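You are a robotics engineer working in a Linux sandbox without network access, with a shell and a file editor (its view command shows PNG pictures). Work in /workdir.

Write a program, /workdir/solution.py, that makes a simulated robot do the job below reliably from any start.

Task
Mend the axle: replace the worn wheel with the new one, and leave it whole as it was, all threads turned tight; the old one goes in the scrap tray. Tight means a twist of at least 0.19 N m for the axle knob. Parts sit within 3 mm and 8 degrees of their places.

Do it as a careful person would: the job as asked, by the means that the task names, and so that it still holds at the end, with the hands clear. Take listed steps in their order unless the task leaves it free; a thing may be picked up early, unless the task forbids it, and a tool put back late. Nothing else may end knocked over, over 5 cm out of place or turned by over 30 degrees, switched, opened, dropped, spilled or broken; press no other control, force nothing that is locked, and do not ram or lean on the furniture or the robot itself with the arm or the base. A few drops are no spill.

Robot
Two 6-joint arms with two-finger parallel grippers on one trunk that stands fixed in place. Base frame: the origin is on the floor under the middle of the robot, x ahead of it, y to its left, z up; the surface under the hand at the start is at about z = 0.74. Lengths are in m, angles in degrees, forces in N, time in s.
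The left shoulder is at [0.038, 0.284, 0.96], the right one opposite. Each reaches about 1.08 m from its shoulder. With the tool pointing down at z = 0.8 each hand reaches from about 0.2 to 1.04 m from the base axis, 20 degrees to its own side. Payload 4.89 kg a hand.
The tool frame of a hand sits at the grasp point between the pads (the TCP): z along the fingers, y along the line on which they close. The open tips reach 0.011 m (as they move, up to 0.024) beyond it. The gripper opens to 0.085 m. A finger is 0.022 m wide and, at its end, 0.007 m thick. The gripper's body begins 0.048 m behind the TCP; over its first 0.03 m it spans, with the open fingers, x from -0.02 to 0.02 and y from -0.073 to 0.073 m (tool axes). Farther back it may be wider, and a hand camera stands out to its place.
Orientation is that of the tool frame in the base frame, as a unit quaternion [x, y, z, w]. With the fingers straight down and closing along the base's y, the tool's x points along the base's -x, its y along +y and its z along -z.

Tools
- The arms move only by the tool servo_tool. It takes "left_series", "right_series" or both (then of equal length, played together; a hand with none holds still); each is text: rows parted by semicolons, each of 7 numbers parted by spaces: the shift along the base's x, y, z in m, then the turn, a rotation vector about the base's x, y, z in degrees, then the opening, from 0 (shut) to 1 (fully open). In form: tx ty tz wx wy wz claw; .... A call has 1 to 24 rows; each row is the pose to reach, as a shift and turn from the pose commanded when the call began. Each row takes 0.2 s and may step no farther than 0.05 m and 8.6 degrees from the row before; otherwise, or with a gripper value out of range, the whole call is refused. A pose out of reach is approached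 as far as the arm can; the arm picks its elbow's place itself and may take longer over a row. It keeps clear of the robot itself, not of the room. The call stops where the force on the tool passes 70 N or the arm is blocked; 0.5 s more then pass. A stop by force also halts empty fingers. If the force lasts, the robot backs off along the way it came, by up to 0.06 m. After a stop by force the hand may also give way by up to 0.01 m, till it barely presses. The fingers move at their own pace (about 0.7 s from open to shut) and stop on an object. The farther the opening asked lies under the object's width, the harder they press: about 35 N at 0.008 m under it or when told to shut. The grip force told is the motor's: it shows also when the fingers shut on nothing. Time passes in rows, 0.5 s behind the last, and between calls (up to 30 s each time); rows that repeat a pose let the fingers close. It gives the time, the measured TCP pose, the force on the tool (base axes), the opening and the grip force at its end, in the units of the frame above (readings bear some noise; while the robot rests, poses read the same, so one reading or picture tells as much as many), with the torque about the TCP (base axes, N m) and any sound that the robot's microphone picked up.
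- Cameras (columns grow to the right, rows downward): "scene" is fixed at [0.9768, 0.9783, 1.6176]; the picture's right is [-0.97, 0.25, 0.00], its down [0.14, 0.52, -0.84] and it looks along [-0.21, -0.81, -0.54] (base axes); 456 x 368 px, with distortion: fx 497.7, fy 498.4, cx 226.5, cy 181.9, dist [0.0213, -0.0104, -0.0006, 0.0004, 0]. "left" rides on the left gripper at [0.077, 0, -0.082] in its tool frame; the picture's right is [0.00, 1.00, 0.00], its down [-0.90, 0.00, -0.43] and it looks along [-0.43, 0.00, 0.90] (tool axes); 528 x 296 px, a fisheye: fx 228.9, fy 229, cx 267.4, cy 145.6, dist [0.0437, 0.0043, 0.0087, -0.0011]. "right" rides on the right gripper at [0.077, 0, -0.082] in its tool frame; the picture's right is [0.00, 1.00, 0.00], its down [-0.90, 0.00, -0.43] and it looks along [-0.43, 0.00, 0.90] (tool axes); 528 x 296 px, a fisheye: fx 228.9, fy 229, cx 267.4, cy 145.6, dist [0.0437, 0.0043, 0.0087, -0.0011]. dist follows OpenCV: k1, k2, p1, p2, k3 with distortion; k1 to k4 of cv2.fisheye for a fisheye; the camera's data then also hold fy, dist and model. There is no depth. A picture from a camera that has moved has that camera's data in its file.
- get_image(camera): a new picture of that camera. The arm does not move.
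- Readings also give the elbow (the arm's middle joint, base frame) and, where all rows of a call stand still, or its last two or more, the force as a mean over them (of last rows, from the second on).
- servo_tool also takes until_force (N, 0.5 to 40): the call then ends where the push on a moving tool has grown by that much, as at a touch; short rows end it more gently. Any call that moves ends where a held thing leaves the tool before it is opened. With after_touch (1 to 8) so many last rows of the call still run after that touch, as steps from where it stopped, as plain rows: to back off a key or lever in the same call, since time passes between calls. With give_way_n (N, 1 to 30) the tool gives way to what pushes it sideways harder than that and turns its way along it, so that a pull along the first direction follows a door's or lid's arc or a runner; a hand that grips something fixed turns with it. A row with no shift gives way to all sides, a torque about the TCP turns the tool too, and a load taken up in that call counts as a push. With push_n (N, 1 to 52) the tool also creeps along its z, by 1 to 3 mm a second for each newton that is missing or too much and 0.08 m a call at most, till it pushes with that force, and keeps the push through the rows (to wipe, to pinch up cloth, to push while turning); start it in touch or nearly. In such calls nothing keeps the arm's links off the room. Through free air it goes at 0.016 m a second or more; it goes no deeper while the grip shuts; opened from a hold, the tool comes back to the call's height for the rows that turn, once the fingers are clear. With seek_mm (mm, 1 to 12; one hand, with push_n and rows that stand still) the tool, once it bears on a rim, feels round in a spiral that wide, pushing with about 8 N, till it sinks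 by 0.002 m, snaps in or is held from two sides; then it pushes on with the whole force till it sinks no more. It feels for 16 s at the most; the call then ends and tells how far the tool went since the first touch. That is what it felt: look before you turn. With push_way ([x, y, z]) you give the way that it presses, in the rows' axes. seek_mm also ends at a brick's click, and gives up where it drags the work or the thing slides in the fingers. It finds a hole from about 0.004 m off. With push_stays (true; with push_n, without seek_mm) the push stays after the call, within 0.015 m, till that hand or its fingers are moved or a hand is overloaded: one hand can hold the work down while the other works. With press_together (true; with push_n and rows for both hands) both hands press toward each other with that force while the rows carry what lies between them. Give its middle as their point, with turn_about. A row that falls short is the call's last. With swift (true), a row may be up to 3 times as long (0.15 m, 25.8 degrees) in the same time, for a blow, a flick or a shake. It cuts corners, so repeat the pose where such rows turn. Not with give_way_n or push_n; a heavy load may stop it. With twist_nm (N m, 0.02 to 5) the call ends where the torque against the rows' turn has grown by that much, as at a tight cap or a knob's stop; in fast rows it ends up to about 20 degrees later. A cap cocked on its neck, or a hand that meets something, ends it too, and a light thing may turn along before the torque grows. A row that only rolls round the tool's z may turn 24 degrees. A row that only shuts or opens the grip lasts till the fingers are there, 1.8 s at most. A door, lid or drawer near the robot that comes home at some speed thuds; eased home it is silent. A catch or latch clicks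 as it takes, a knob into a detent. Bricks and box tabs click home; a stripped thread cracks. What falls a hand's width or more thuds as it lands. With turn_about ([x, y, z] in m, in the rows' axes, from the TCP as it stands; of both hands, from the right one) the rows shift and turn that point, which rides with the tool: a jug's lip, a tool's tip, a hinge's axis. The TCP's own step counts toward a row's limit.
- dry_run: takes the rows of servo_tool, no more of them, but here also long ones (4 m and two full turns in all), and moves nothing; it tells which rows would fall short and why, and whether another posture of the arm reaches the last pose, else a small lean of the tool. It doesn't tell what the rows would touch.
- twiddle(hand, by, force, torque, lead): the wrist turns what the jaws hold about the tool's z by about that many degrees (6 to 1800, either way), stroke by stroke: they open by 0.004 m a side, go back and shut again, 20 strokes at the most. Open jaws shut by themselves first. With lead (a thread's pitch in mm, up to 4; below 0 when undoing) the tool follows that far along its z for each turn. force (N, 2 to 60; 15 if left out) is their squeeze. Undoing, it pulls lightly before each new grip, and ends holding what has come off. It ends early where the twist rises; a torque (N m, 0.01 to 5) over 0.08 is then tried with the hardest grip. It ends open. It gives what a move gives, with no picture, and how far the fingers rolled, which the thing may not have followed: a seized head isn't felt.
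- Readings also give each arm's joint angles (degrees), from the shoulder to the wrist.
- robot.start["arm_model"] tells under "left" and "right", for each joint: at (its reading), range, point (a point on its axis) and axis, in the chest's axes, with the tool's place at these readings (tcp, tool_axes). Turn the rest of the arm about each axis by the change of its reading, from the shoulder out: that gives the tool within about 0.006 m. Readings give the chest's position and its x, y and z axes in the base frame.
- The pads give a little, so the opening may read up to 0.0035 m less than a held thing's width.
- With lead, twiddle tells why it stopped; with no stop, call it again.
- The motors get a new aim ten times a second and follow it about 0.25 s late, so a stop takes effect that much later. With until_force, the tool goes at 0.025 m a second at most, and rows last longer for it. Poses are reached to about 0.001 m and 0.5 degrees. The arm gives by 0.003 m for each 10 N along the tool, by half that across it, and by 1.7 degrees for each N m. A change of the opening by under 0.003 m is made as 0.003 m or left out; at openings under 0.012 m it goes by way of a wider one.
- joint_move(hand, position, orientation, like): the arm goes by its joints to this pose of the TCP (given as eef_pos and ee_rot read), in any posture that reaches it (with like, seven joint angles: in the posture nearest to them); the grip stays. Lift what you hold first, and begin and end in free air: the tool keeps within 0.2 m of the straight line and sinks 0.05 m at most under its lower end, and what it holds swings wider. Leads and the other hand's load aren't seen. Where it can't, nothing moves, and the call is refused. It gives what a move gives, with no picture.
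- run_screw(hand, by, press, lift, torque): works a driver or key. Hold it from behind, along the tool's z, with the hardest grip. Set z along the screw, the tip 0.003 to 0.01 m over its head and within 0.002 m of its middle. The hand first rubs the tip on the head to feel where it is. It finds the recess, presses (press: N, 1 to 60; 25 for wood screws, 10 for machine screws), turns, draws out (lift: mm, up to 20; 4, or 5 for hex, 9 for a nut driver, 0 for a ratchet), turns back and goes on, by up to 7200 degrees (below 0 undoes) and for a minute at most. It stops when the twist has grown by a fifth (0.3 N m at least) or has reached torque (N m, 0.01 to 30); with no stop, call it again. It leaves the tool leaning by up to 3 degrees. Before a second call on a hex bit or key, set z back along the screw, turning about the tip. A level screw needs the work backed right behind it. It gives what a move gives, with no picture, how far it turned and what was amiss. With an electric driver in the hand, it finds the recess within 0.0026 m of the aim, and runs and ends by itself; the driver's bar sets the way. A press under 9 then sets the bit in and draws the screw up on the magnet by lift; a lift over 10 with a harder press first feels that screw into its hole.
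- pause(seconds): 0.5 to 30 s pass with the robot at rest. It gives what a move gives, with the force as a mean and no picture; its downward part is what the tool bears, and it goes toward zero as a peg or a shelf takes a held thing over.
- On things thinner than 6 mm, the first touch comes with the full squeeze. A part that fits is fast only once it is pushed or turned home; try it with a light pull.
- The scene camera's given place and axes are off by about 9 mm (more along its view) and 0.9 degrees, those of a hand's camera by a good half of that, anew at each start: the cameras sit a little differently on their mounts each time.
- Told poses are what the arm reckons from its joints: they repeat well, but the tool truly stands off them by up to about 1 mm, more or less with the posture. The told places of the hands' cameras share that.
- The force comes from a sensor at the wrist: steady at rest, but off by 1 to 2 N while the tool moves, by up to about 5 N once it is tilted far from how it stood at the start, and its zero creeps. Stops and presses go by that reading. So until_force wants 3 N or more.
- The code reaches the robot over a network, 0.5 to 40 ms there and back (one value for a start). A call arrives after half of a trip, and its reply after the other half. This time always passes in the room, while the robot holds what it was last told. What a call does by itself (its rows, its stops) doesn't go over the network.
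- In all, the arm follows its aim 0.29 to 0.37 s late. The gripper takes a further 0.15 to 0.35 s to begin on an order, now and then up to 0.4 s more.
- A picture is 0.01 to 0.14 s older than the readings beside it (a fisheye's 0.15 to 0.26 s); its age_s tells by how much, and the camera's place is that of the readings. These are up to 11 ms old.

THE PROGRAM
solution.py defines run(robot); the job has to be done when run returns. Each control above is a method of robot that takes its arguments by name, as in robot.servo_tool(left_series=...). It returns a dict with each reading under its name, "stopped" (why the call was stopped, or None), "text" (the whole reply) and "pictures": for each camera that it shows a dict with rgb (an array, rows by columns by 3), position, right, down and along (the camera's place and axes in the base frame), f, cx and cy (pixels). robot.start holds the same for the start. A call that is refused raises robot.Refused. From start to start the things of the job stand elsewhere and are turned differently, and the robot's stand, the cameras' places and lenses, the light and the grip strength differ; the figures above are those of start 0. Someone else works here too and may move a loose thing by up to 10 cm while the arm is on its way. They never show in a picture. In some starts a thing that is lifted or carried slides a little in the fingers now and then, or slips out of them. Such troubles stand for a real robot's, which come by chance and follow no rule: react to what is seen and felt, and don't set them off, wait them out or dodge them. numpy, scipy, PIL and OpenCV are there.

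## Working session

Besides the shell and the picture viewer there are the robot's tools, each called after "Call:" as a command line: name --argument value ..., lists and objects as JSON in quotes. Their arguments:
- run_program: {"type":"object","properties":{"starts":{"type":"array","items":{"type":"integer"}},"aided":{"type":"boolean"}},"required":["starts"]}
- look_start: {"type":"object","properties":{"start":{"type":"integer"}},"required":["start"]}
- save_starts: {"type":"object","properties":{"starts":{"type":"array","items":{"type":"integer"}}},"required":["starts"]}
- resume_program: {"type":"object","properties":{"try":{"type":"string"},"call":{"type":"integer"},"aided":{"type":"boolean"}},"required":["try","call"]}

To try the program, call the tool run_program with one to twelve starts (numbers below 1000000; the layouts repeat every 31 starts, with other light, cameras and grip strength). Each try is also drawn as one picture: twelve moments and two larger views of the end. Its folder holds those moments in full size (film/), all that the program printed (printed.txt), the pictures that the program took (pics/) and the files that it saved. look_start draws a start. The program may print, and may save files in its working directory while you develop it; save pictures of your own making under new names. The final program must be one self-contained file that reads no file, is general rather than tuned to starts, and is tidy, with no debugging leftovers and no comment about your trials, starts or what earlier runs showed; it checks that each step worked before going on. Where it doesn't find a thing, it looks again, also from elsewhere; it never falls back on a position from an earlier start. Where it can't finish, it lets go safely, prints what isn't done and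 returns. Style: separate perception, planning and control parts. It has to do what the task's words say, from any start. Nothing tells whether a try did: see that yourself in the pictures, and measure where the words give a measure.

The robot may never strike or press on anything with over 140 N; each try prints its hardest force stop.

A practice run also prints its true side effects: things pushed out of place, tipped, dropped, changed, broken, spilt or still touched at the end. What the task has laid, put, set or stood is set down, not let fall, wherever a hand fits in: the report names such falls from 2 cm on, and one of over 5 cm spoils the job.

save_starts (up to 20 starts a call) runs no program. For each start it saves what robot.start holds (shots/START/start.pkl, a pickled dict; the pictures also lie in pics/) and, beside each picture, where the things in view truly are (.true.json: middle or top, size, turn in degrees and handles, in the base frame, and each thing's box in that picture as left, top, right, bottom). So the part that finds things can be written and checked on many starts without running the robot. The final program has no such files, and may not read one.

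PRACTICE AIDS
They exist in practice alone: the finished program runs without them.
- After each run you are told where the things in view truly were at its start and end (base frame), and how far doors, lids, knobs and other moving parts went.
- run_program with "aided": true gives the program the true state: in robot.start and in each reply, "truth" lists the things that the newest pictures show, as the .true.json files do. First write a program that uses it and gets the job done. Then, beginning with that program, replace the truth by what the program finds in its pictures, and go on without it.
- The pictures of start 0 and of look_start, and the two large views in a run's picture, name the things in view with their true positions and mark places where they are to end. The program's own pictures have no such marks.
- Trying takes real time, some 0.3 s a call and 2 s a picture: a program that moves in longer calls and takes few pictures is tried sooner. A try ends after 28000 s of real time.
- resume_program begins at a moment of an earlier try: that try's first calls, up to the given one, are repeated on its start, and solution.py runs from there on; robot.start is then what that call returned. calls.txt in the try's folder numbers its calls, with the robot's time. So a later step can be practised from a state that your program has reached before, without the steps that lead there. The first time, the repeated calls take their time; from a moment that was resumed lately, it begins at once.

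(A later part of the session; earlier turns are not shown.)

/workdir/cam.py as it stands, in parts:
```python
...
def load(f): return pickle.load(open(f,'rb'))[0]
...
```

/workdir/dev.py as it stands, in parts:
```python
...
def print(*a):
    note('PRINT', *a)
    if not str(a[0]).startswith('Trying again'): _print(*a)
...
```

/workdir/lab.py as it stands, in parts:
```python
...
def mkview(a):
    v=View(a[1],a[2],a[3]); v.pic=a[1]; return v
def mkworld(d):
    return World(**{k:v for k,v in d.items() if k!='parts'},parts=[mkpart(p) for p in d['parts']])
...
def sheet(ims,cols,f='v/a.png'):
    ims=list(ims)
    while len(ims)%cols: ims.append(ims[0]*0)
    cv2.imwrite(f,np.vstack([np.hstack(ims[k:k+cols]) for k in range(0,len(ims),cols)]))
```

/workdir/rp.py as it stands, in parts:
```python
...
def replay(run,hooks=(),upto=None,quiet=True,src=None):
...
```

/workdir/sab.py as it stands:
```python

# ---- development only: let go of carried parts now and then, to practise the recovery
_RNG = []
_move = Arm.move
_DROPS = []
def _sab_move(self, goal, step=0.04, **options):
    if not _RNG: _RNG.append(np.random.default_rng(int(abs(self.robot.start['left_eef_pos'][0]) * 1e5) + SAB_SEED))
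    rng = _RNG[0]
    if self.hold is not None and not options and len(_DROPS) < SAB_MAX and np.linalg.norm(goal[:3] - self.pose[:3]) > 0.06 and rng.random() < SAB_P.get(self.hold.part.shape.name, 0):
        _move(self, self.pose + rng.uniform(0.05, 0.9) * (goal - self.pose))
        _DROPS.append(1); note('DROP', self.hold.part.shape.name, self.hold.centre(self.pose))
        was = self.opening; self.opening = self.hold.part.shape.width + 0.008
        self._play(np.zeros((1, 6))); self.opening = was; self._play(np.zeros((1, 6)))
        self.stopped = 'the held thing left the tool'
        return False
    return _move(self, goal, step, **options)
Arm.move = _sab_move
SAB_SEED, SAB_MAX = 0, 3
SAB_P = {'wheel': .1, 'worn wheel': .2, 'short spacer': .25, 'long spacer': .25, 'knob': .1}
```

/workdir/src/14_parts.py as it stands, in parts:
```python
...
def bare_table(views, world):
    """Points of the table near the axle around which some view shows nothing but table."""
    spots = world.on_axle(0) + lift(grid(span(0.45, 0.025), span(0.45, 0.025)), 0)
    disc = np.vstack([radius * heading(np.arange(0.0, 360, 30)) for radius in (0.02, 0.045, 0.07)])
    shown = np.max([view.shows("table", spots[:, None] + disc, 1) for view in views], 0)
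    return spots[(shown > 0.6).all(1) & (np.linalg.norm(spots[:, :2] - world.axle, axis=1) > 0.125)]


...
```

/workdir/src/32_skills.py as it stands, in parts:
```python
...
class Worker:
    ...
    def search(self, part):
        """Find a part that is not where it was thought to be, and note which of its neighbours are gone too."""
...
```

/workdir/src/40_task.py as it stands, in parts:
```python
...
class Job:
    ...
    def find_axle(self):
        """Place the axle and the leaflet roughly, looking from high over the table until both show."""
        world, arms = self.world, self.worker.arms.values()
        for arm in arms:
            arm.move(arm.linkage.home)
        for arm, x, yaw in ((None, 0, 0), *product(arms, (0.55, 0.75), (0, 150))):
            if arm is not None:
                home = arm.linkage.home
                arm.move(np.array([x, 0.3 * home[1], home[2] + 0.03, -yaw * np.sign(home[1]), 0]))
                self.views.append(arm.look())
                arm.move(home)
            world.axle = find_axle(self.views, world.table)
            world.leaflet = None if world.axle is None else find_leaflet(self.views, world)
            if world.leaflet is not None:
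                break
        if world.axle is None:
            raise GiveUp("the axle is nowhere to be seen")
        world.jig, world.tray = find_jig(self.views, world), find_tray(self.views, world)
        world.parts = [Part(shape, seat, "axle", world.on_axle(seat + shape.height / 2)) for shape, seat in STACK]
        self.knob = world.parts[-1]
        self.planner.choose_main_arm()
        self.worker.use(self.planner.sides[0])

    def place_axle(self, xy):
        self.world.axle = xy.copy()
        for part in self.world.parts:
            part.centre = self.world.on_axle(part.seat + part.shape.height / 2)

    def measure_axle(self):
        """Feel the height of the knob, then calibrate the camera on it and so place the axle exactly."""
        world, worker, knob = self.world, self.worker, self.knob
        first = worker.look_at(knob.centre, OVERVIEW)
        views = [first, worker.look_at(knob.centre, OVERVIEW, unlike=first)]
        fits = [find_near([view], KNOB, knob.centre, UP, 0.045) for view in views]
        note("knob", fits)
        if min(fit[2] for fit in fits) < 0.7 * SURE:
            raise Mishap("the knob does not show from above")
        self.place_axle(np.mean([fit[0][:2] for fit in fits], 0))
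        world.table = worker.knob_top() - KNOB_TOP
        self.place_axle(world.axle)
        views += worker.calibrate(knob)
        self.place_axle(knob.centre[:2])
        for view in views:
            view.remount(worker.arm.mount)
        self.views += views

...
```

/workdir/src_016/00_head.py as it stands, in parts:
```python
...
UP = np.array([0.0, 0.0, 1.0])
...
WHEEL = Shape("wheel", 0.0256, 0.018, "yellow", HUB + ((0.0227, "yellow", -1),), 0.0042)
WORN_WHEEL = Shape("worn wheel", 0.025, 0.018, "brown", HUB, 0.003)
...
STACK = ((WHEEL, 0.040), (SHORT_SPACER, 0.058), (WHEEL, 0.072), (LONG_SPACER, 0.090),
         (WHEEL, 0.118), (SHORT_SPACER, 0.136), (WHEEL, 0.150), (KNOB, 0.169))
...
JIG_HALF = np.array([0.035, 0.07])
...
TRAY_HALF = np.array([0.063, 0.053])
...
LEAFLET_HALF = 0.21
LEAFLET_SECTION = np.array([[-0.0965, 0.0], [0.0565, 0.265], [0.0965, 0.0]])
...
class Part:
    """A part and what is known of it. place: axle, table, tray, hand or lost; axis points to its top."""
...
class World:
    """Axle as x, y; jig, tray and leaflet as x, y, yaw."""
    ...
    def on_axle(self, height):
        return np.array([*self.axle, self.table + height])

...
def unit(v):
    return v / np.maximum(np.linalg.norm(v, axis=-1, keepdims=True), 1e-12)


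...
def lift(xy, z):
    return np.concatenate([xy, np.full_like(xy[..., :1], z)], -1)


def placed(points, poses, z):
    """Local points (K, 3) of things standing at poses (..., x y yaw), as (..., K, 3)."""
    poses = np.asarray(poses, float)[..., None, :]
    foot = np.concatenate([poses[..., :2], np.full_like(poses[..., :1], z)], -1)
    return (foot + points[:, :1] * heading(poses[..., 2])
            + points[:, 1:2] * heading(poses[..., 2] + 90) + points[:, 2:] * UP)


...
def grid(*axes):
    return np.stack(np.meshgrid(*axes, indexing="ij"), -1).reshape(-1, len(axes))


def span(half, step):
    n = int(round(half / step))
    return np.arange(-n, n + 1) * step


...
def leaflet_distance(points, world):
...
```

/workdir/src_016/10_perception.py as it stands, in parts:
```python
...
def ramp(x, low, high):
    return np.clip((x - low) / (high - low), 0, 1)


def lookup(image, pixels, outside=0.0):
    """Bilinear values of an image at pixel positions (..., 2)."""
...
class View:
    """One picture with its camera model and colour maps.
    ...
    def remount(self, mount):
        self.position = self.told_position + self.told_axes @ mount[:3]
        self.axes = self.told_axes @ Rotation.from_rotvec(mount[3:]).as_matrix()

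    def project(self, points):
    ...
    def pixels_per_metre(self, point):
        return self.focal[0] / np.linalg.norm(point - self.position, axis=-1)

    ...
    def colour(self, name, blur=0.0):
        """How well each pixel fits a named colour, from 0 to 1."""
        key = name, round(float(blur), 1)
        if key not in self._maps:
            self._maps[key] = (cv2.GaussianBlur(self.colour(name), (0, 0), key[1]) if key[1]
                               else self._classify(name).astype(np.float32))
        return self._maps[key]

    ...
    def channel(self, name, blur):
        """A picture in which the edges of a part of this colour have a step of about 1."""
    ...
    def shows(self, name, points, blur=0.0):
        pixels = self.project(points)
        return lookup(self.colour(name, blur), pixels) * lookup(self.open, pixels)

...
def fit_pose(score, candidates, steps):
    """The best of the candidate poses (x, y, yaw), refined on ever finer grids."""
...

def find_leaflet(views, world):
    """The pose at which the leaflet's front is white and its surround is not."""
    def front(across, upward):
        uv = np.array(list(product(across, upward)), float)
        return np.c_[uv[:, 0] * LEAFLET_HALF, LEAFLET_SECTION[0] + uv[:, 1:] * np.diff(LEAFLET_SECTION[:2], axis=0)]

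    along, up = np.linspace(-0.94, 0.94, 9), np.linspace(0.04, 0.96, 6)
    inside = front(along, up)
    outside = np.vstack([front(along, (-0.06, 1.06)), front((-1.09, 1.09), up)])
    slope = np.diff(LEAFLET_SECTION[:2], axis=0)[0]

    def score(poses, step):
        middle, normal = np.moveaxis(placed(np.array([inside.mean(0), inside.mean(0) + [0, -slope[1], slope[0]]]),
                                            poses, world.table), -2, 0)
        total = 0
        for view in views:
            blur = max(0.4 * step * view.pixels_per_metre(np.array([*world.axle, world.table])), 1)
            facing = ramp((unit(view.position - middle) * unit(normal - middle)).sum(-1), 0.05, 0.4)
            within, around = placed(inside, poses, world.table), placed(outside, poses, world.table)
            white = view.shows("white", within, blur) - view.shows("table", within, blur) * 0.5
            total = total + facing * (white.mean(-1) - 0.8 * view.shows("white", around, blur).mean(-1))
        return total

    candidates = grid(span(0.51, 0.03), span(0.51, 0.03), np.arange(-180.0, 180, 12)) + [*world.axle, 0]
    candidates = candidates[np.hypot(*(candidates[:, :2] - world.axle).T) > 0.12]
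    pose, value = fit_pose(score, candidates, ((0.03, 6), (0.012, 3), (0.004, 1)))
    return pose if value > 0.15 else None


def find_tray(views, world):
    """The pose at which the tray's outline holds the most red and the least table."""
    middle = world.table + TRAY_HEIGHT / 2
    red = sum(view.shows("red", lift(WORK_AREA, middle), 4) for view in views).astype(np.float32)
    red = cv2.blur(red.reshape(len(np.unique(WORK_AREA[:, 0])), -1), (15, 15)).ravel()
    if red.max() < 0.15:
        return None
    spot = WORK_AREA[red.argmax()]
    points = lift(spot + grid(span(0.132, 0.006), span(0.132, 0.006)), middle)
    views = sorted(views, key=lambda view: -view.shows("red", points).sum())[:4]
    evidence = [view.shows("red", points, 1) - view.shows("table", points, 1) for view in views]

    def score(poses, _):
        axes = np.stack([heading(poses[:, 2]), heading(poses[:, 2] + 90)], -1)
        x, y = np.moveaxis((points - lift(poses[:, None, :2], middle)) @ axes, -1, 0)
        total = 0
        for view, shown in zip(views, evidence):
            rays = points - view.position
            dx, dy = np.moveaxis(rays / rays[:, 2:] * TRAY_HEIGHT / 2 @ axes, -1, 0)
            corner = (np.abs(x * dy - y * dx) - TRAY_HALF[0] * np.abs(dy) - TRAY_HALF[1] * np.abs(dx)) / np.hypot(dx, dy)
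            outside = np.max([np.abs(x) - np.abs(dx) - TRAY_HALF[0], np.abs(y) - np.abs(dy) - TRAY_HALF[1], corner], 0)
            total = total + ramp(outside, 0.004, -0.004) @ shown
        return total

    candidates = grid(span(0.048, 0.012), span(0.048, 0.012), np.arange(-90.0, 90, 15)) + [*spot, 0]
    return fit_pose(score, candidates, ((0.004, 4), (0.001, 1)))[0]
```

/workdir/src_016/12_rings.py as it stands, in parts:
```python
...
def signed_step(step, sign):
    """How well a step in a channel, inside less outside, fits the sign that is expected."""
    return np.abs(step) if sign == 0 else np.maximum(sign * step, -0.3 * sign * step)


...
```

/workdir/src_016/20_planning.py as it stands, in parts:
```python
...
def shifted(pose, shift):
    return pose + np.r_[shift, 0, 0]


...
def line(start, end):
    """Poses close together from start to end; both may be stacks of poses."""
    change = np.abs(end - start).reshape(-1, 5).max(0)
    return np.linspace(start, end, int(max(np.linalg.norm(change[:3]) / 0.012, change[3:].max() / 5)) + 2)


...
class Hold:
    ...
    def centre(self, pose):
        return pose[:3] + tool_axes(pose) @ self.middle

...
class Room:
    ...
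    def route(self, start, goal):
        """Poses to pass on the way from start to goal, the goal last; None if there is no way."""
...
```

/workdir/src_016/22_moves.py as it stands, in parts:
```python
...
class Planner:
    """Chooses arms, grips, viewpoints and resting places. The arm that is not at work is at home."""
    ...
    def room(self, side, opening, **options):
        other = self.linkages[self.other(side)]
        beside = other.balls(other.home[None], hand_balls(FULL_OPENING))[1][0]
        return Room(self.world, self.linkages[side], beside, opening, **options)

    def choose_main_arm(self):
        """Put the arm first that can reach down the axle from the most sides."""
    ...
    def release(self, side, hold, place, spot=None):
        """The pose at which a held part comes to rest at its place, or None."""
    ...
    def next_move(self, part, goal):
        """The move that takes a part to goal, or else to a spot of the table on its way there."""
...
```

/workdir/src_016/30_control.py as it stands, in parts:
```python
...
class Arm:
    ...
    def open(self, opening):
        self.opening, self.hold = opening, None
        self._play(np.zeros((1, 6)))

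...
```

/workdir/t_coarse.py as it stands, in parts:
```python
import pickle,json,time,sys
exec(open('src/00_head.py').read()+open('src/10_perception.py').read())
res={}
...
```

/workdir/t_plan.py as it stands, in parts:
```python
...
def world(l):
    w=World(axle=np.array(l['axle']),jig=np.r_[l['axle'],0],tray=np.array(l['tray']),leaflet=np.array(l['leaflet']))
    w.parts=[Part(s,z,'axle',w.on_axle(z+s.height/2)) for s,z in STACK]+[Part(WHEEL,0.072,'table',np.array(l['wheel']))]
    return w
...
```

View /workdir/v/a.png

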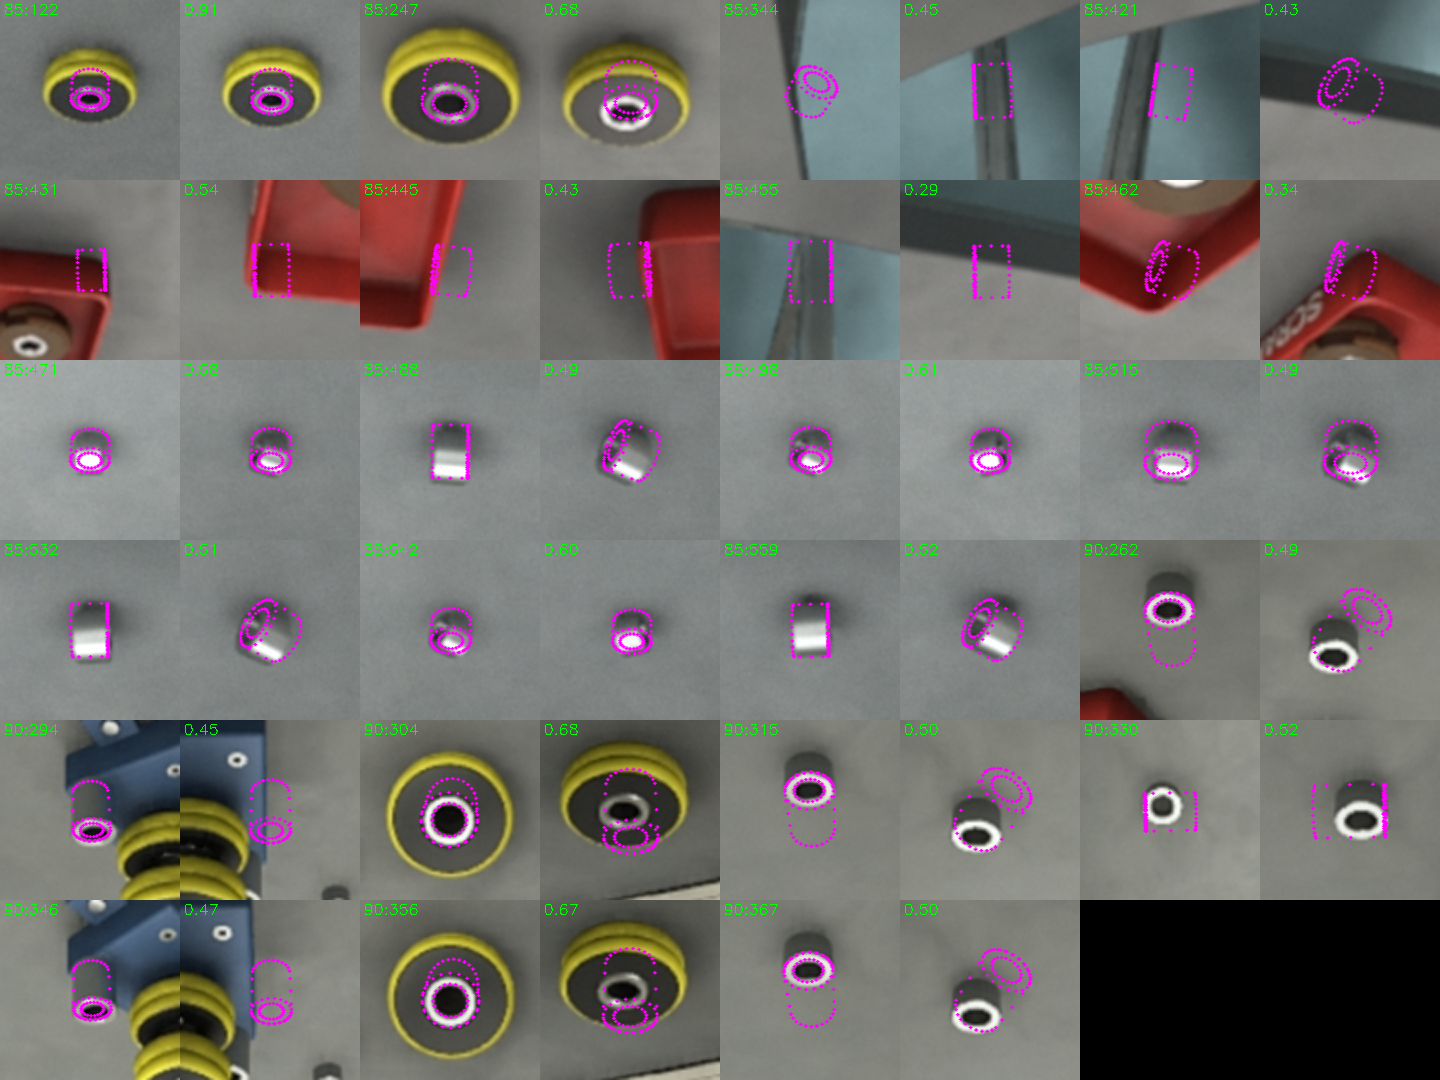

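```bash
cd /workdir && cat > t_leaf.py <<'E'
"""true leaflet motion, and estimate error, in aided runs"""
import pickle,sys,re,numpy as np
np.set_printoptions(precision=3,suppress=True)
for run in sys.argv[1:]:
    l=pickle.load(open(f'{run}/log.pkl','rb')); first=last=None; out=[]
    for n,(name,kw,r) in enumerate(l):
        for t in r.get('truth',[]):
            if 'leaflet' in t['name']:
                p=np.array([*t['centre'],t.get('yaw',t.get('turn',0)),t.get('tilt',0)])
                if first is None: first=p; T=t
                if last is not None and (np.abs(p-last)>[.0006,.0006,.0006,.6,.6]).any(): out.append((n,p-first))
                last=p
    import os
    txt=open(f'{run}/notes.txt').read() if os.path.exists(f'{run}/notes.txt') else open(f'{run}/printed.txt').read()
    m=re.search(r'things \[(.*?)\]',txt)
    print(run[5:],first,'est',m and m.group(1),out[:4])
print(T)
E
python3 t_leaf.py runs/013* runs/016* runs/017* runs/018* | grep -v "None est"; sed -n '/STEP scrapping/,/STEP putting/p' runs/017_start84/notes.txt
```

```text
013_start39 [ 0.602 -0.096  0.873 87.     0.   ] est 0.6028 -0.0863 87 []
013_start52 [  1.204   0.242   0.873 -88.      0.   ] est 1.206 0.2404 -90 []
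013_start54 [  0.641  -0.186   0.873 109.      0.   ] est 0.6368 -0.1761 110 []
016_start62 [  0.5    -0.033   0.873 106.      0.   ] est 0.4979 -0.0229 106 []
016_start63 [  0.553  -0.297   0.873 101.      0.   ] est 0.5542 -0.2867 101 []
016_start64 [ 0.621 -0.016  0.873 89.     0.   ] est 0.6214 -0.0049 90 []
016_start65 [  1.107   0.165   0.873 -94.      0.   ] est 1.104 0.1559 -95 []
016_start66 [  1.208   0.109   0.873 -86.      0.   ] est 1.206 0.1 -87 []
016_start67 [  0.846   0.137   0.873 -95.      0.   ] est 0.844 0.1237 -95 []
016_start68 [  1.118   0.117   0.873 -84.      0.   ] est 1.118 0.1152 -86 []
016_start69 [  0.894   0.146   0.873 -82.      0.   ] est 0.891 0.1337 -82 []
016_start70 [ 0.602 -0.096  0.873 87.     0.   ] est 0.6029 -0.0868 87 []
016_start71 [  1.194   0.111   0.873 -91.      0.   ] est 1.192 0.102 -91 []
016_start72 [  1.01    0.144   0.873 -93.      0.   ] est 1.006 0.135 -94 []
016_start73 [  1.064   0.185   0.873 -95.      0.   ] est 1.059 0.176 -95 []
017_start72 [  1.01    0.144   0.873 -93.      0.   ] est 1.01 0.1549 -93 []
017_start74 [   0.956    0.065    0.873 -106.       0.   ] est 0.9498 0.0552 -107 []
017_start75 [   1.024    0.092    0.873 -102.       0.   ] est 1.025 0.1043 -103 []
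017_start76 [  0.984   0.031   0.873 -92.      0.   ] est 1.029 0.0429 -76 []
017_start77 [  1.003   0.16    0.873 -95.      0.   ] est 0.9985 0.1495 -94 []
017_start78 [ 0.563 -0.191  0.873 94.     0.   ] est 0.5662 -0.1829 93 []
017_start79 [  1.055   0.304   0.873 -71.      0.   ] est 1.056 0.2943 -72 []
017_start80 [ 0.521 -0.187  0.873 87.     0.   ] est 0.5207 -0.1766 87 []
017_start81 [ 0.481 -0.085  0.873 87.     0.   ] est 0.4823 -0.0743 88 []
017_start82 [   0.991    0.057    0.873 -103.       0.   ] est 0.9884 0.0465 -103 []
017_start83 [  1.204   0.242   0.873 -88.      0.   ] est 1.206 0.2366 -89 []
017_start84 [ 0.576 -0.241  0.873 72.     0.   ] est 0.59 -0.268 74 [(158, array([ 0.003, -0.003,  0.   , -1.   ,  0.   ]))]
018_start85 [  0.641  -0.186   0.873 109.      0.   ] est 0.6438 -0.199 108 []
018_start86 [   0.863    0.192    0.873 -105.       0.   ] est 0.866 0.2065 -106 []
018_start87 [  1.071   0.168   0.873 -89.      0.   ] est 1.068 0.1554 -89 []
018_start88 [  0.892   0.103   0.873 -88.      0.   ] est 0.8943 0.0942 -88 []
018_start89 [   0.911    0.213    0.873 -103.       0.   ] est 0.906 0.2019 -103 []
018_start90 [ 0.549 -0.241  0.873 81.     0.   ] est 0.5516 -0.2344 81 []
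018_start91 [ 0.607 -0.111  0.873 97.     0.   ] est 0.6106 -0.1195 96 []
018_start92 [   0.894    0.225    0.873 -102.       0.   ] est 0.8927 0.2162 -102 []
{'name': 'axle leaflet', 'centre': [0.894, 0.225, 0.873], 'size': [0.42, 0.193, 0.265], 'yaw': -102.0, 'tilt': 0, 'foot_top_z': [0.74, 1.005]}
 146   289 STEP scrapping the worn wheel
 146   289 move worn wheel right [0.8472 -0.155 0.8372 60 35] 35 tray None
 156   313 slide worn wheel -1
 156   313 tray [0.682 0.116 72] [0.682 0.124 69]
 158   319 put worn wheel tray [-0.0402 0.2402 0.2919]
 160   323 STEP putting the axle together
```

```bash
cd /workdir && cat > leafdata.py <<'E'
import rp,pickle,sys,glob,os,numpy as np
for run in sys.argv[1:]:
    l=pickle.load(open(f'runs/{run}/log.pkl','rb'))
    T=next(t for _,_,r in l for t in r.get('truth',[]) if 'leaflet' in t['name'])
    g=rp.replay(run,('find_leaflet',),upto=45)
    os.makedirs('leaf',exist_ok=True); pickle.dump((g,np.array([*T['centre'][:2],T['yaw']])),open(f'leaf/{run}.pkl','wb'))
E
R=$(cd runs; ls -d 016* 017* 018*); (python3 leafdata.py $(echo "$R" | awk 'NR%2') & python3 leafdata.py $(echo "$R" | awk 'NR%2==0'); wait) 2>&1 | tail -3; cat > t_leaf2.py <<'E'
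from lab import *
def draw(v,pose,z,im,col):
    a,b,c=LEAFLET_SECTION; H=LEAFLET_HALF
    P=[(-H,*a),(H,*a),(H,*b),(-H,*b),(-H,*a),(-H,*c),(-H,*b),(H,*b),(H,*c),(H,*a)]
    pts=np.vstack([np.linspace(p,q,30) for p,q in zip(P,P[1:])])
    px=v.project(placed(pts,pose,z))
    for q in px[np.abs(px).max(1)<2000]: cv2.circle(im,tuple(np.round(q*8).astype(int)),7,col,-1,cv2.LINE_AA,3)
if __name__=='__main__':
    ims=[]
    for run in sys.argv[1:]:
        g,T=pickle.load(open(f'leaf/{run}.pkl','rb')); h,call,args,res=g[-1]; print(run,[x[3] for x in g],T,len(args[0]))
        vs=[mkview(a) for a in args[0]]; w=mkworld(args[1])
        for v in sorted(vs,key=lambda v:-v.colour('white').sum()/v.grey.size-(not v.fisheye))[:6]:
            im=v.pic['rgb'][:,:,::-1].copy(); draw(v,res,w.table,im,(0,0,255)); draw(v,T,w.table,im,(0,255,0))
            im=np.pad(im,((0,368-im.shape[0]),(0,528-im.shape[1]),(0,0))); ims.append(im[:330])
    sheet(ims,3)
E
python3 t_leaf2.py 017_start84 017_start76
```

```text
017_start84 [array([ 0.59 , -0.268, 74.   ]), None] [ 0.576 -0.241 72.   ] 11Traceback (most recent call last):
  File "/workdir/t_leaf2.py", line 14, in <module>
    im=v.pic['rgb'][:,:,::-1].copy(); draw(v,res,w.table,im,(0,0,255)); draw(v,T,w.table,im,(0,255,0))
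                                      ~~~~^^^^^^^^^^^^^^^^^^^^^^^^^^^^
  File "/workdir/t_leaf2.py", line 6, in draw
    px=v.project(placed(pts,pose,z))
                 ~~~~~~^^^^^^^^^^^^
  File "<string>", line 144, in placed
IndexError: too many indices for array: array is 0-dimensional, but 1 were indexed
```

```bash
cd /workdir && sed -i 's/h,call,args,res=g\[-1\];/h,call,args,res=g[-1]; res=g[-2][3] if res is None else res;/' t_leaf2.py && python3 t_leaf2.py 017_start84 017_start76
```

```text
017_start84 [array([ 0.59 , -0.268, 74.   ]), None] [ 0.576 -0.241 72.   ] 11
017_start76 [array([  0.99 ,   0.011, -87.   ]), array([  1.0293,   0.0429, -76.    ])] [  0.984   0.031 -92.   ] 11
```

View /workdir/v/a.png

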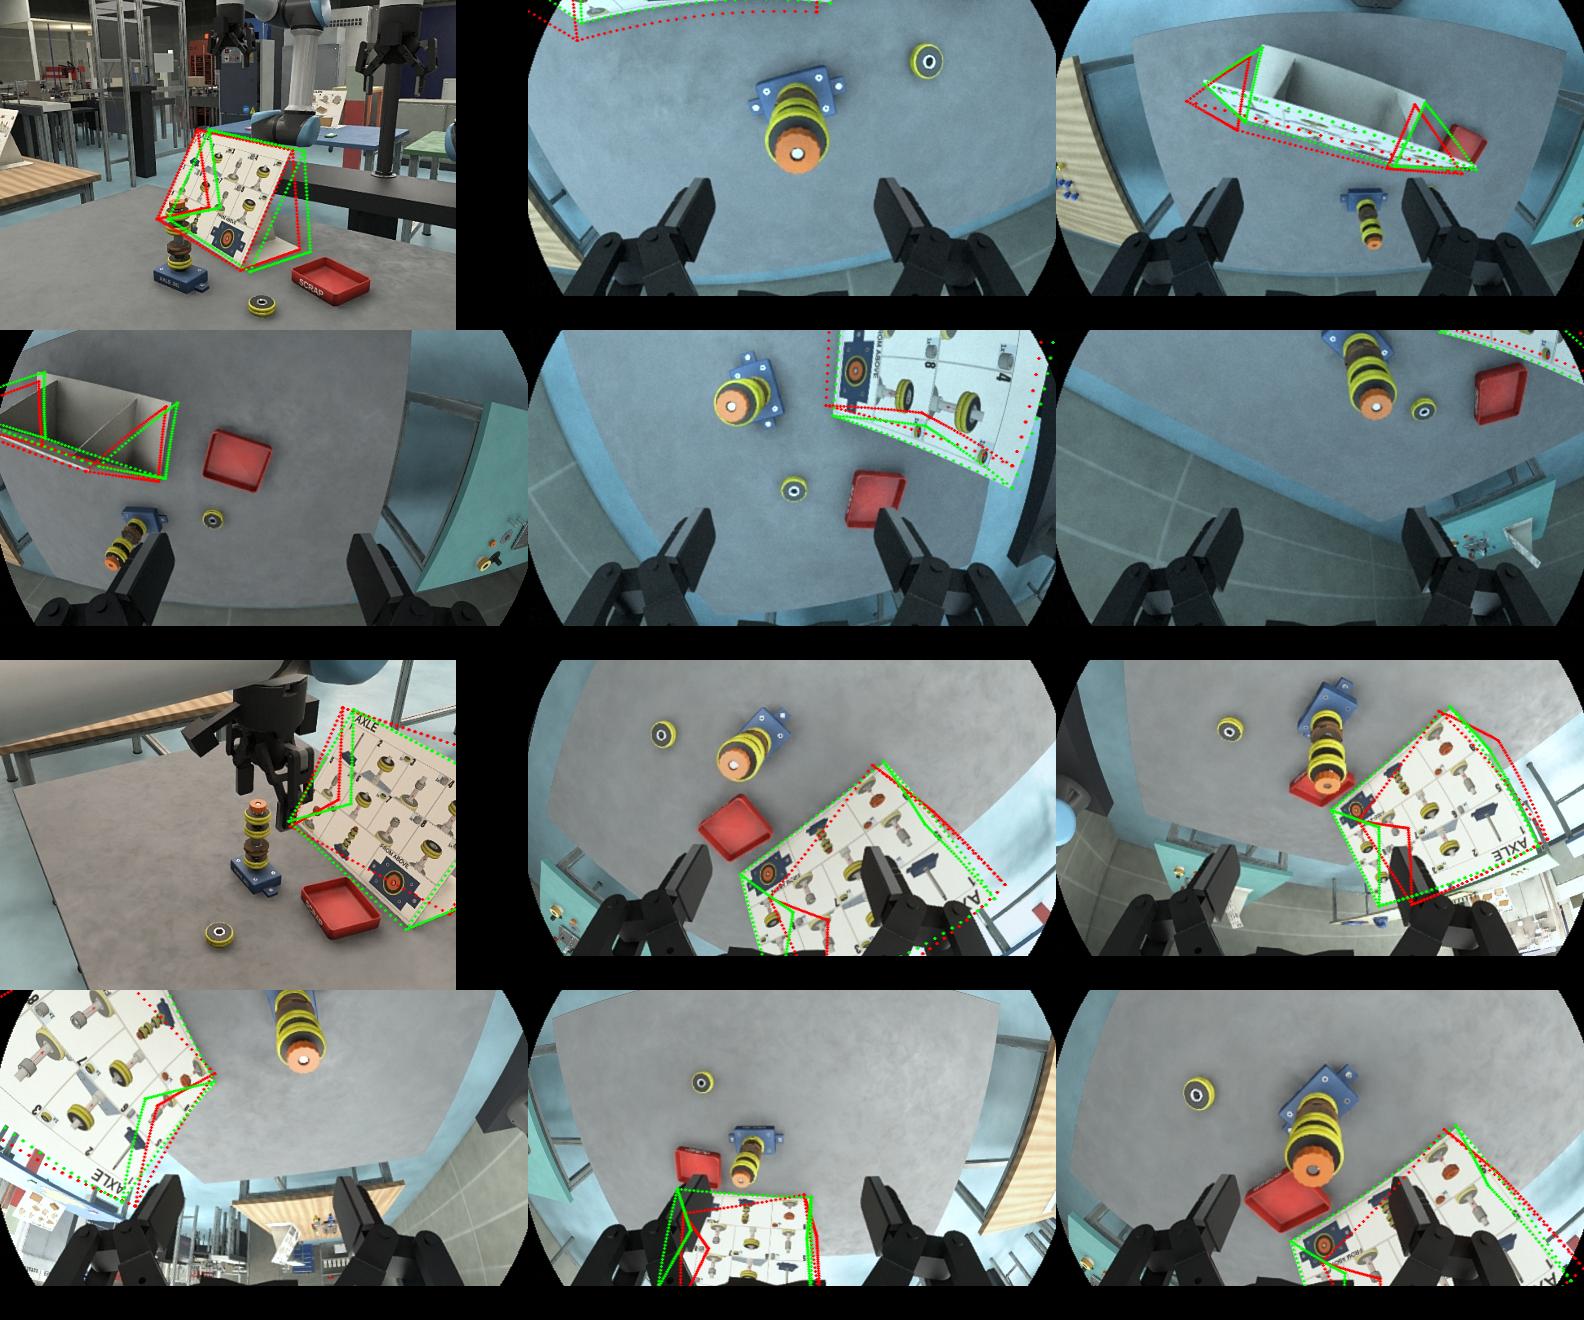

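```bash
cd /workdir && python3 - <<'E'
f='src/10_perception.py'; s=open(f).read()
a=s.index('def find_leaflet('); b=s.index('def find_tray(')
s=s[:a]+'''def leaflet_front(across, upward):
    """Points of the leaflet's front in its own frame: across from -1 to 1, upward from 0 to 1."""
    uv = grid(across, upward)
    return np.c_[uv[:, 0] * LEAFLET_HALF, LEAFLET_SECTION[0] + uv[:, 1:] * np.diff(LEAFLET_SECTION[:2], axis=0)]


def leaflet_border(margin):
    """Points all round the leaflet's front, this far outside it."""
    side, end = margin / LEAFLET_HALF, margin / np.linalg.norm(np.diff(LEAFLET_SECTION[:2], axis=0))
    return np.vstack([leaflet_front(np.linspace(-0.9, 0.9, 13), (-end, 1 + end)),
                      leaflet_front((-1 - side, 1 + side), np.linspace(0.07, 0.93, 10))])


def find_leaflet(views, world):
    """The pose at which the leaflet's front is white and its surround is not."""
    inside, outside = leaflet_front(np.linspace(-0.94, 0.94, 9), np.linspace(0.04, 0.96, 6)), leaflet_border(0.019)
    slope = np.diff(LEAFLET_SECTION[:2], axis=0)[0]

    def score(poses, step):
        middle, normal = np.moveaxis(placed(np.array([inside.mean(0), inside.mean(0) + [0, -slope[1], slope[0]]]),
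                                            poses, world.table), -2, 0)
        total = 0
        for view in views:
            blur = max(0.4 * step * view.pixels_per_metre(np.array([*world.axle, world.table])), 1)
            facing = ramp((unit(view.position - middle) * unit(normal - middle)).sum(-1), 0.05, 0.4)
            within, around = placed(inside, poses, world.table), placed(outside, poses, world.table)
            white = view.shows("white", within, blur) - view.shows("table", within, blur) * 0.5
            total = total + facing * (white.mean(-1) - 0.8 * view.shows("white", around, blur).mean(-1))
        return total

    candidates = grid(span(0.51, 0.03), span(0.51, 0.03), np.arange(-180.0, 180, 12)) + [*world.axle, 0]
    candidates = candidates[np.hypot(*(candidates[:, :2] - world.axle).T) > 0.12]
    pose, value = fit_pose(score, candidates, ((0.03, 6), (0.012, 3)))
    return trace_leaflet(views, world, pose) if value > 0.15 else None


def trace_leaflet(views, world, guess):
    """The pose near guess at which the border of the leaflet's front lies on the most edges."""
    def score(poses, step):
        borders = [placed(leaflet_border(margin), poses, world.table) for margin in (-step - 0.002, step + 0.002)]
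        total = 0
        for view in views:
            image = view.channel("grey", max(0.3 * step * view.pixels_per_metre(lift(guess[:2], world.table)), 0.8))
            inner, outer = (view.project(border) for border in borders)
            rise = signed_step(lookup(image, inner) - lookup(image, outer), 1)
            total = total + (lookup(view.open, inner) * lookup(view.open, outer) * np.tanh(2 * rise)).mean(-1)
        return total

    candidates = guess + grid(span(0.048, 0.008), span(0.048, 0.008), span(18, 3))
    return fit_pose(score, candidates, ((0.008, 2), (0.004, 1), (0.002, 0.5)))[0]


'''+s[b:]
open(f,'w').write(s)
E
cat > t_leaf3.py <<'E'
from lab import *
def err(p,T):
    if p is None: return 'None'
    c=np.array([[x,*s] for x in (-.21,.21) for s in LEAFLET_SECTION]); return '%3.0f'%(1000*np.linalg.norm(placed(c,p,0)-placed(c,T,0),axis=1).max())
for f in sorted(glob.glob('leaf/*.pkl'))[int(sys.argv[1])::2]:
    g,T=pickle.load(open(f,'rb')); t=time.time()
    (h,call,a0,r0),(h,call,a1,r1)=g[-2:]
    v0=[mkview(a) for a in a0[0]]; v1=[mkview(a) for a in a1[0]]
    p0=find_leaflet(v0,mkworld(a0[1])); p1=trace_leaflet(v1,mkworld(a1[1]),p0)
    print(f[5:-4],len(v0),'old',err(r0,T),err(r1,T),'new',err(p0,T),err(p1,T),'%.0fs'%(time.time()-t))
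E
(python3 t_leaf3.py 0 & python3 t_leaf3.py 1; wait) | sort
```

```text
016_start62 3 old  20  10 new  42   4 4s
016_start63 3 old  16  10 new  11   6 4s
016_start64 3 old   7  13 new   5   3 4s
016_start65 3 old  15  13 new  19   1 3s
016_start66 3 old  12  12 new  11   2 3s
016_start67 3 old   6  13 new  14   1 3s
016_start68 3 old  27   9 new  23   3 3s
016_start69 3 old  58  13 new  10   3 3s
016_start70 3 old  29   9 new  58   3 3s
016_start71 3 old   9   9 new  14   3 3s
016_start72 3 old  17  13 new  14   3 4s
016_start73 3 old  81  10 new   8   5 4s
017_start72 3 old  17  11 new  14   3 4s
017_start74 3 old  14  15 new  26   3 4s
017_start75 3 old  16  15 new  16   5 5s
017_start76 3 old  37 110 new   8   4 4s
017_start77 3 old   6  15 new  10   3 4s
017_start78 3 old  22  12 new   8   3 3s
017_start79 3 old  14  13 new  24   1 3s
017_start80 3 old  11  10 new  18   3 4s
017_start81 3 old  41  13 new   7   3 4s
017_start82 3 old   8  11 new  12   5 3s
017_start83 3 old  22   9 new  46   3 4s
017_start84 3 old  38 None new   9   2 4s
018_start85 3 old  53  16 new   0   0 4s
018_start86 3 old  21  17 new  33   2 4s
018_start87 3 old  19  13 new   6   4 4s
018_start88 3 old  17   9 new   9   0 4s
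018_start89 3 old  71  12 new  14   4 4s
018_start90 3 old   2   7 new   4   2 4s
018_start91 3 old  10  12 new   9   5 4s
018_start92 3 old   3   9 new  27   3 4s
```

```bash
cd /workdir && cat > t_leaf4.py <<'E'
from lab import *
def err(p,T):
    if p is None: return 'None'
    c=np.array([[x,*s] for x in (-.21,.21) for s in LEAFLET_SECTION]); return '%3.0f'%(1000*np.linalg.norm(placed(c,p,0)-placed(c,T,0),axis=1).max())
for f in sorted(glob.glob('leaf/*.pkl'))[int(sys.argv[1])::2]:
    g,T=pickle.load(open(f,'rb')); t=time.time()
    (h,call,a0,r0),(h,call,a1,r1)=g[-2:]
    v0=[mkview(a) for a in a0[0]]; v1=[mkview(a) for a in a1[0]][:5]
    for v in v1: v.remount(np.zeros(6))
    p0=find_leaflet(v0,mkworld(a0[1])); p1=trace_leaflet(v1,mkworld(a1[1]),p0)
    print(f[9:-4],err(p0,T),err(p1,T),end=' | ')
E
(python3 t_leaf4.py 0 & python3 t_leaf4.py 1; wait)
```

```text
start63  11  11 | start65  19   3 | start67  14   9 | start69  10   6 | start71  14  14 | start73   8  12 | start74  26  15 | start76   8  12 | start78   8  10 | start80  18  17 | start82  12   8 | start84   9   7 | start86  33  18 | start88   9  14 | start90   4   8 | start92  27  13 | start62  42  10 | start64   5   3 | start66  11  11 | start68  23  13 | start70  58   8 | start72  14   7 | start72  14   7 | start75  16  13 | start77  10  14 | start79  24   7 | start81   7   5 | start83  46  17 | start85   0   2 | start87   6   6 | start89  14   6 | start91   9   9 | 
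```

```bash
cd /workdir && python3 - <<'E'
def sub(f,a,b):
    s=open(f).read(); assert s.count(a)==1,(f,a,s.count(a)); open(f,'w').write(s.replace(a,b))
T='src/40_task.py'
sub(T,'''    def measure_axle(self):''','''    def place_leaflet(self, views):
        world = self.world
        world.leaflet = find_leaflet(views, world) if world.leaflet is None else trace_leaflet(views, world, world.leaflet)

    def measure_axle(self):''')
sub(T,'''        self.place_axle(np.mean([fit[0][:2] for fit in fits], 0))
''','''        self.place_axle(np.mean([fit[0][:2] for fit in fits], 0))
        self.place_leaflet(self.views + views)
''')
sub(T,'''        if world.leaflet is not None:
            leaflet = find_leaflet(views, world)
            world.leaflet = world.leaflet if leaflet is None else leaflet
''','''        self.place_leaflet(views)
''')
E
cat t_plan.py
```

```text
import pickle,glob,time,sys
exec(''.join(open(f).read() for f in sorted(glob.glob('src/[012]*.py'))))
Ls=pickle.load(open('layouts.pkl','rb'))
def world(l):
    w=World(axle=np.array(l['axle']),jig=np.r_[l['axle'],0],tray=np.array(l['tray']),leaflet=np.array(l['leaflet']))
    w.parts=[Part(s,z,'axle',w.on_axle(z+s.height/2)) for s,z in STACK]+[Part(WHEEL,0.072,'table',np.array(l['wheel']))]
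    return w
for i in (map(int,sys.argv[1:]) if sys.argv[1:] else Ls):
    s=pickle.load(open(f'shots/{i}/start.pkl','rb')); w=world(Ls[i]); P=Planner(w,s); t0=time.time()
    P.choose_main_arm(); P.spots=bare_table([View(p) for p in s['pictures'].values()],w)
    pose={sd:P.linkages[sd].home for sd in P.sides}; out=[P.sides[0][0],len(P.spots),'%d'%np.diff(P.stroke(P.sides[0],np.r_[w.on_axle(.195),0,0]))[0]]
    def go(sd,goal,**kw):
        r=P.room(sd,**kw).route(pose[sd],goal); pose[sd]=goal
        return 'X' if r is None else str(len(r))
    out.append(''.join(go(P.sides[0],p,opening=.085) for p in P.calibration_poses(P.sides[0],w.on_axle(KNOB_TOP),6)))
    ps=w.parts; log=[]; last=P.sides[0]
    for part,goal in [(p,'table') for p in ps[7:2:-1]]+[(ps[2],'tray'),(ps[8],'axle')]+[(p,'axle') for p in ps[3:8]]:
        while part.place!=goal:
            try: m=P.next_move(part,goal)
            except Mishap as e: out.append('FAIL '+str(e)); part.place=goal; break
            sh=part.shape; a=''
            if m.side!=last: a=go(last,P.linkages[last].home,opening=.085); last=m.side
            a+=go(m.side,shifted(m.pose,P.rise(part.place,part.centre,sh)*UP),opening=sh.width+.02)
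            part.place='hand'; r=P.release(m.side,m.hold,m.place,m.spot); c=m.hold.centre(r)
            a+=go(m.side,shifted(r,P.rise(m.place,c,sh)*UP),opening=sh.width,hold=m.hold)
            part.place=m.place; part.centre=c; log.append((m.side,m.pose,r,c))
            out.append('%s%d%s:%d/%s'%(m.side[0],m.hold.pitch,m.place[:2],0,a))
    print(i,*out,'%.0fs'%(time.time()-t0),flush=True)
    if sys.argv[1:]:
        im=np.full((700,600,3),255,np.uint8); px=lambda p:(int((p[0]-.1)*500),int((.7-p[1])*500))
        for q in P.spots: cv2.circle(im,px(q),1,(200,200,200),-1)
        for pose,h in ((w.tray,TRAY_HALF),(w.jig,JIG_HALF),(w.leaflet,(.21,.0965))):
            cv2.polylines(im,[np.array([px(q) for q in placed(np.array([[1,1,0],[1,-1,0],[-1,-1,0],[-1,1,0]])*[*h,0],pose,0)])],True,(0,0,0))
        cv2.line(im,*[px(q) for q in placed(np.array([[-.21,.0565,0],[.21,.0565,0]]),w.leaflet,0)],(0,0,0))
        for k,(sd,a,b,c) in enumerate(log):
            col=(255,0,0) if sd=='left' else (0,0,255)
            for p in (a,b): cv2.circle(im,px(p),5,col); cv2.line(im,px(p),px(p[:3]-heading(p[3])*.06),col)
            cv2.putText(im,str(k),px(b),0,.5,(0,120,0))
        cv2.imwrite(f'v/plan{i}.png',im)
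```

```bash
cd /workdir && cat > t_plan2.py <<'E'
import pickle,glob,time,sys
exec(''.join(open(f).read() for f in sorted(glob.glob('src/[012]*.py'))))
Ls=pickle.load(open('layouts.pkl','rb'))
def world(l):
    w=World(axle=np.array(l['axle']),jig=np.r_[l['axle'],0],tray=np.array(l['tray']),leaflet=np.array(l['leaflet']))
    w.parts=[Part(s,z,'axle',w.on_axle(z+s.height/2)) for s,z in STACK]+[Part(WHEEL,0.072,'table',np.array(l['wheel']))]
    w.parts[2].shape=WORN_WHEEL
    return w
ims=[]
for i in list(Ls)[int(sys.argv[1])::2]:
    s=pickle.load(open(f'shots/{i}/start.pkl','rb')); w=world(Ls[i]); P=Planner(w,s); t0=time.time()
    P.choose_main_arm(); P.spots=bare_table([View(p) for p in s['pictures'].values()],w)
    pose={sd:P.linkages[sd].home for sd in P.sides}; out=[]
    ps=w.parts; log=[]; last=P.sides[0]; total=0; top=0; over=0; n=0
    for part,goal in [(p,'table') for p in ps[7:2:-1]]+[(ps[2],'tray'),(ps[8],'axle')]+[(p,'axle') for p in ps[3:8]]:
        while part.place!=goal:
            try: m=P.next_move(part,goal)
            except Mishap as e: out.append('FAIL '+str(e)); part.place=goal; break
            sh=part.shape; a=shifted(m.pose,P.rise(part.place,part.centre,sh)*UP)
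            part.place='hand'; r=P.release(m.side,m.hold,m.place,m.spot); c=m.hold.centre(r)
            R=P.room(m.side,opening=sh.width,hold=m.hold).route(a,shifted(r,P.rise(m.place,c,sh)*UP))
            part.place=m.place; part.centre=c; n+=1
            if R is None: out.append('NOROUTE'); continue
            path=np.array([m.hold.centre(p) for x,y in zip([a]+R,R) for p in line(x,y)]); log.append((sh,m.side,path))
            if sh.radius>.02:
                d=np.linalg.norm(np.diff(path,axis=0),axis=1); total+=d.sum(); top=max(top,path[:,2].max()-.74)
                over+=d[leaflet_distance(lift(path[1:,:2],.741),w)<.03].sum()
    print('%2d'%i,P.sides[0][0],'moves',n,'wheel path %.2f top %.2f over leaflet %.2f'%(total,top,over),*out,'%.0fs'%(time.time()-t0),flush=True)
    im=np.full((350,300,3),255,np.uint8); px=lambda p:(int((p[0]-.2)*280),int((.62-p[1])*280))
    for q in P.spots: cv2.circle(im,px(q),0,(190,190,190),-1)
    for pose,h in ((w.tray,TRAY_HALF),(w.jig,JIG_HALF),(w.leaflet,(.21,.0965))):
        cv2.polylines(im,[np.array([px(q) for q in placed(np.array([[1,1,0],[1,-1,0],[-1,-1,0],[-1,1,0]])*[*h,0],pose,0)])],True,(0,0,0))
    for sh,sd,path in log:
        col={'yellow':(0,170,200),'brown':(20,60,130),'grey':(150,150,150),'orange':(0,100,255)}[sh.colour]
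        cv2.polylines(im,[np.array([px(q) for q in path])],False,col); cv2.circle(im,px(path[-1]),int(sh.radius*280),col)
    cv2.putText(im,str(i),(3,14),0,.5,(0,120,0)); cv2.imwrite(f'v/plan{i}.png',im)
E
(python3 t_plan2.py 0 & python3 t_plan2.py 1; wait) | sort -n | tee v/plan_old.txt
```

```text
 0 r moves 13 wheel path 1.97 top 0.23 over leaflet 0.00 4s
 1 r moves 14 wheel path 2.09 top 0.23 over leaflet 0.00 5s
 2 r moves 13 wheel path 3.48 top 0.38 over leaflet 0.52 5s
 3 l moves 12 wheel path 1.54 top 0.24 over leaflet 0.00 5s
 4 l moves 12 wheel path 1.67 top 0.23 over leaflet 0.00 4s
 5 l moves 12 wheel path 1.59 top 0.24 over leaflet 0.00 4s
 6 l moves 12 wheel path 1.53 top 0.24 over leaflet 0.00 4s
 7 l moves 12 wheel path 1.54 top 0.24 over leaflet 0.00 5s
 8 r moves 14 wheel path 4.46 top 0.37 over leaflet 0.57 9s
 9 l moves 12 wheel path 1.66 top 0.23 over leaflet 0.00 4s
10 l moves 12 wheel path 1.61 top 0.24 over leaflet 0.00 4s
11 l moves 12 wheel path 1.69 top 0.24 over leaflet 0.00 4s
12 l moves 12 wheel path 1.52 top 0.24 over leaflet 0.00 4s
13 l moves 12 wheel path 1.56 top 0.24 over leaflet 0.00 5s
14 l moves 12 wheel path 1.50 top 0.24 over leaflet 0.00 5s
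15 l moves 12 wheel path 1.58 top 0.24 over leaflet 0.00 5s
16 r moves 13 wheel path 2.36 top 0.24 over leaflet 0.09 6s
17 l moves 12 wheel path 1.66 top 0.24 over leaflet 0.00 4s
18 r moves 13 wheel path 1.82 top 0.24 over leaflet 0.00 4s
19 r moves 13 wheel path 1.67 top 0.24 over leaflet 0.00 3s
20 l moves 12 wheel path 1.57 top 0.24 over leaflet 0.00 4s
21 l moves 13 wheel path 1.73 top 0.23 over leaflet 0.00 5s
22 r moves 13 wheel path 2.46 top 0.23 over leaflet 0.04 4s
23 r moves 14 wheel path 3.52 top 0.35 over leaflet 0.63 9s
24 l moves 12 wheel path 1.55 top 0.23 over leaflet 0.00 5s
25 l moves 12 wheel path 1.59 top 0.24 over leaflet 0.00 4s
26 l moves 12 wheel path 1.57 top 0.24 over leaflet 0.00 5s
27 l moves 12 wheel path 1.65 top 0.24 over leaflet 0.00 5s
28 r moves 13 wheel path 1.91 top 0.24 over leaflet 0.00 4s
29 r moves 14 wheel path 4.49 top 0.37 over leaflet 0.80 8s
30 l moves 12 wheel path 1.55 top 0.24 over leaflet 0.00 4s
```

```bash
cd /workdir && python3 -c "
import cv2,numpy as np
I=[cv2.imread(f'v/plan{i}.png') for i in (2,8,23,29,16,22,1,3)]
cv2.imwrite('v/a.png',np.vstack([np.hstack(I[:4]),np.hstack(I[4:])]))"
```

```text
(no output)
```

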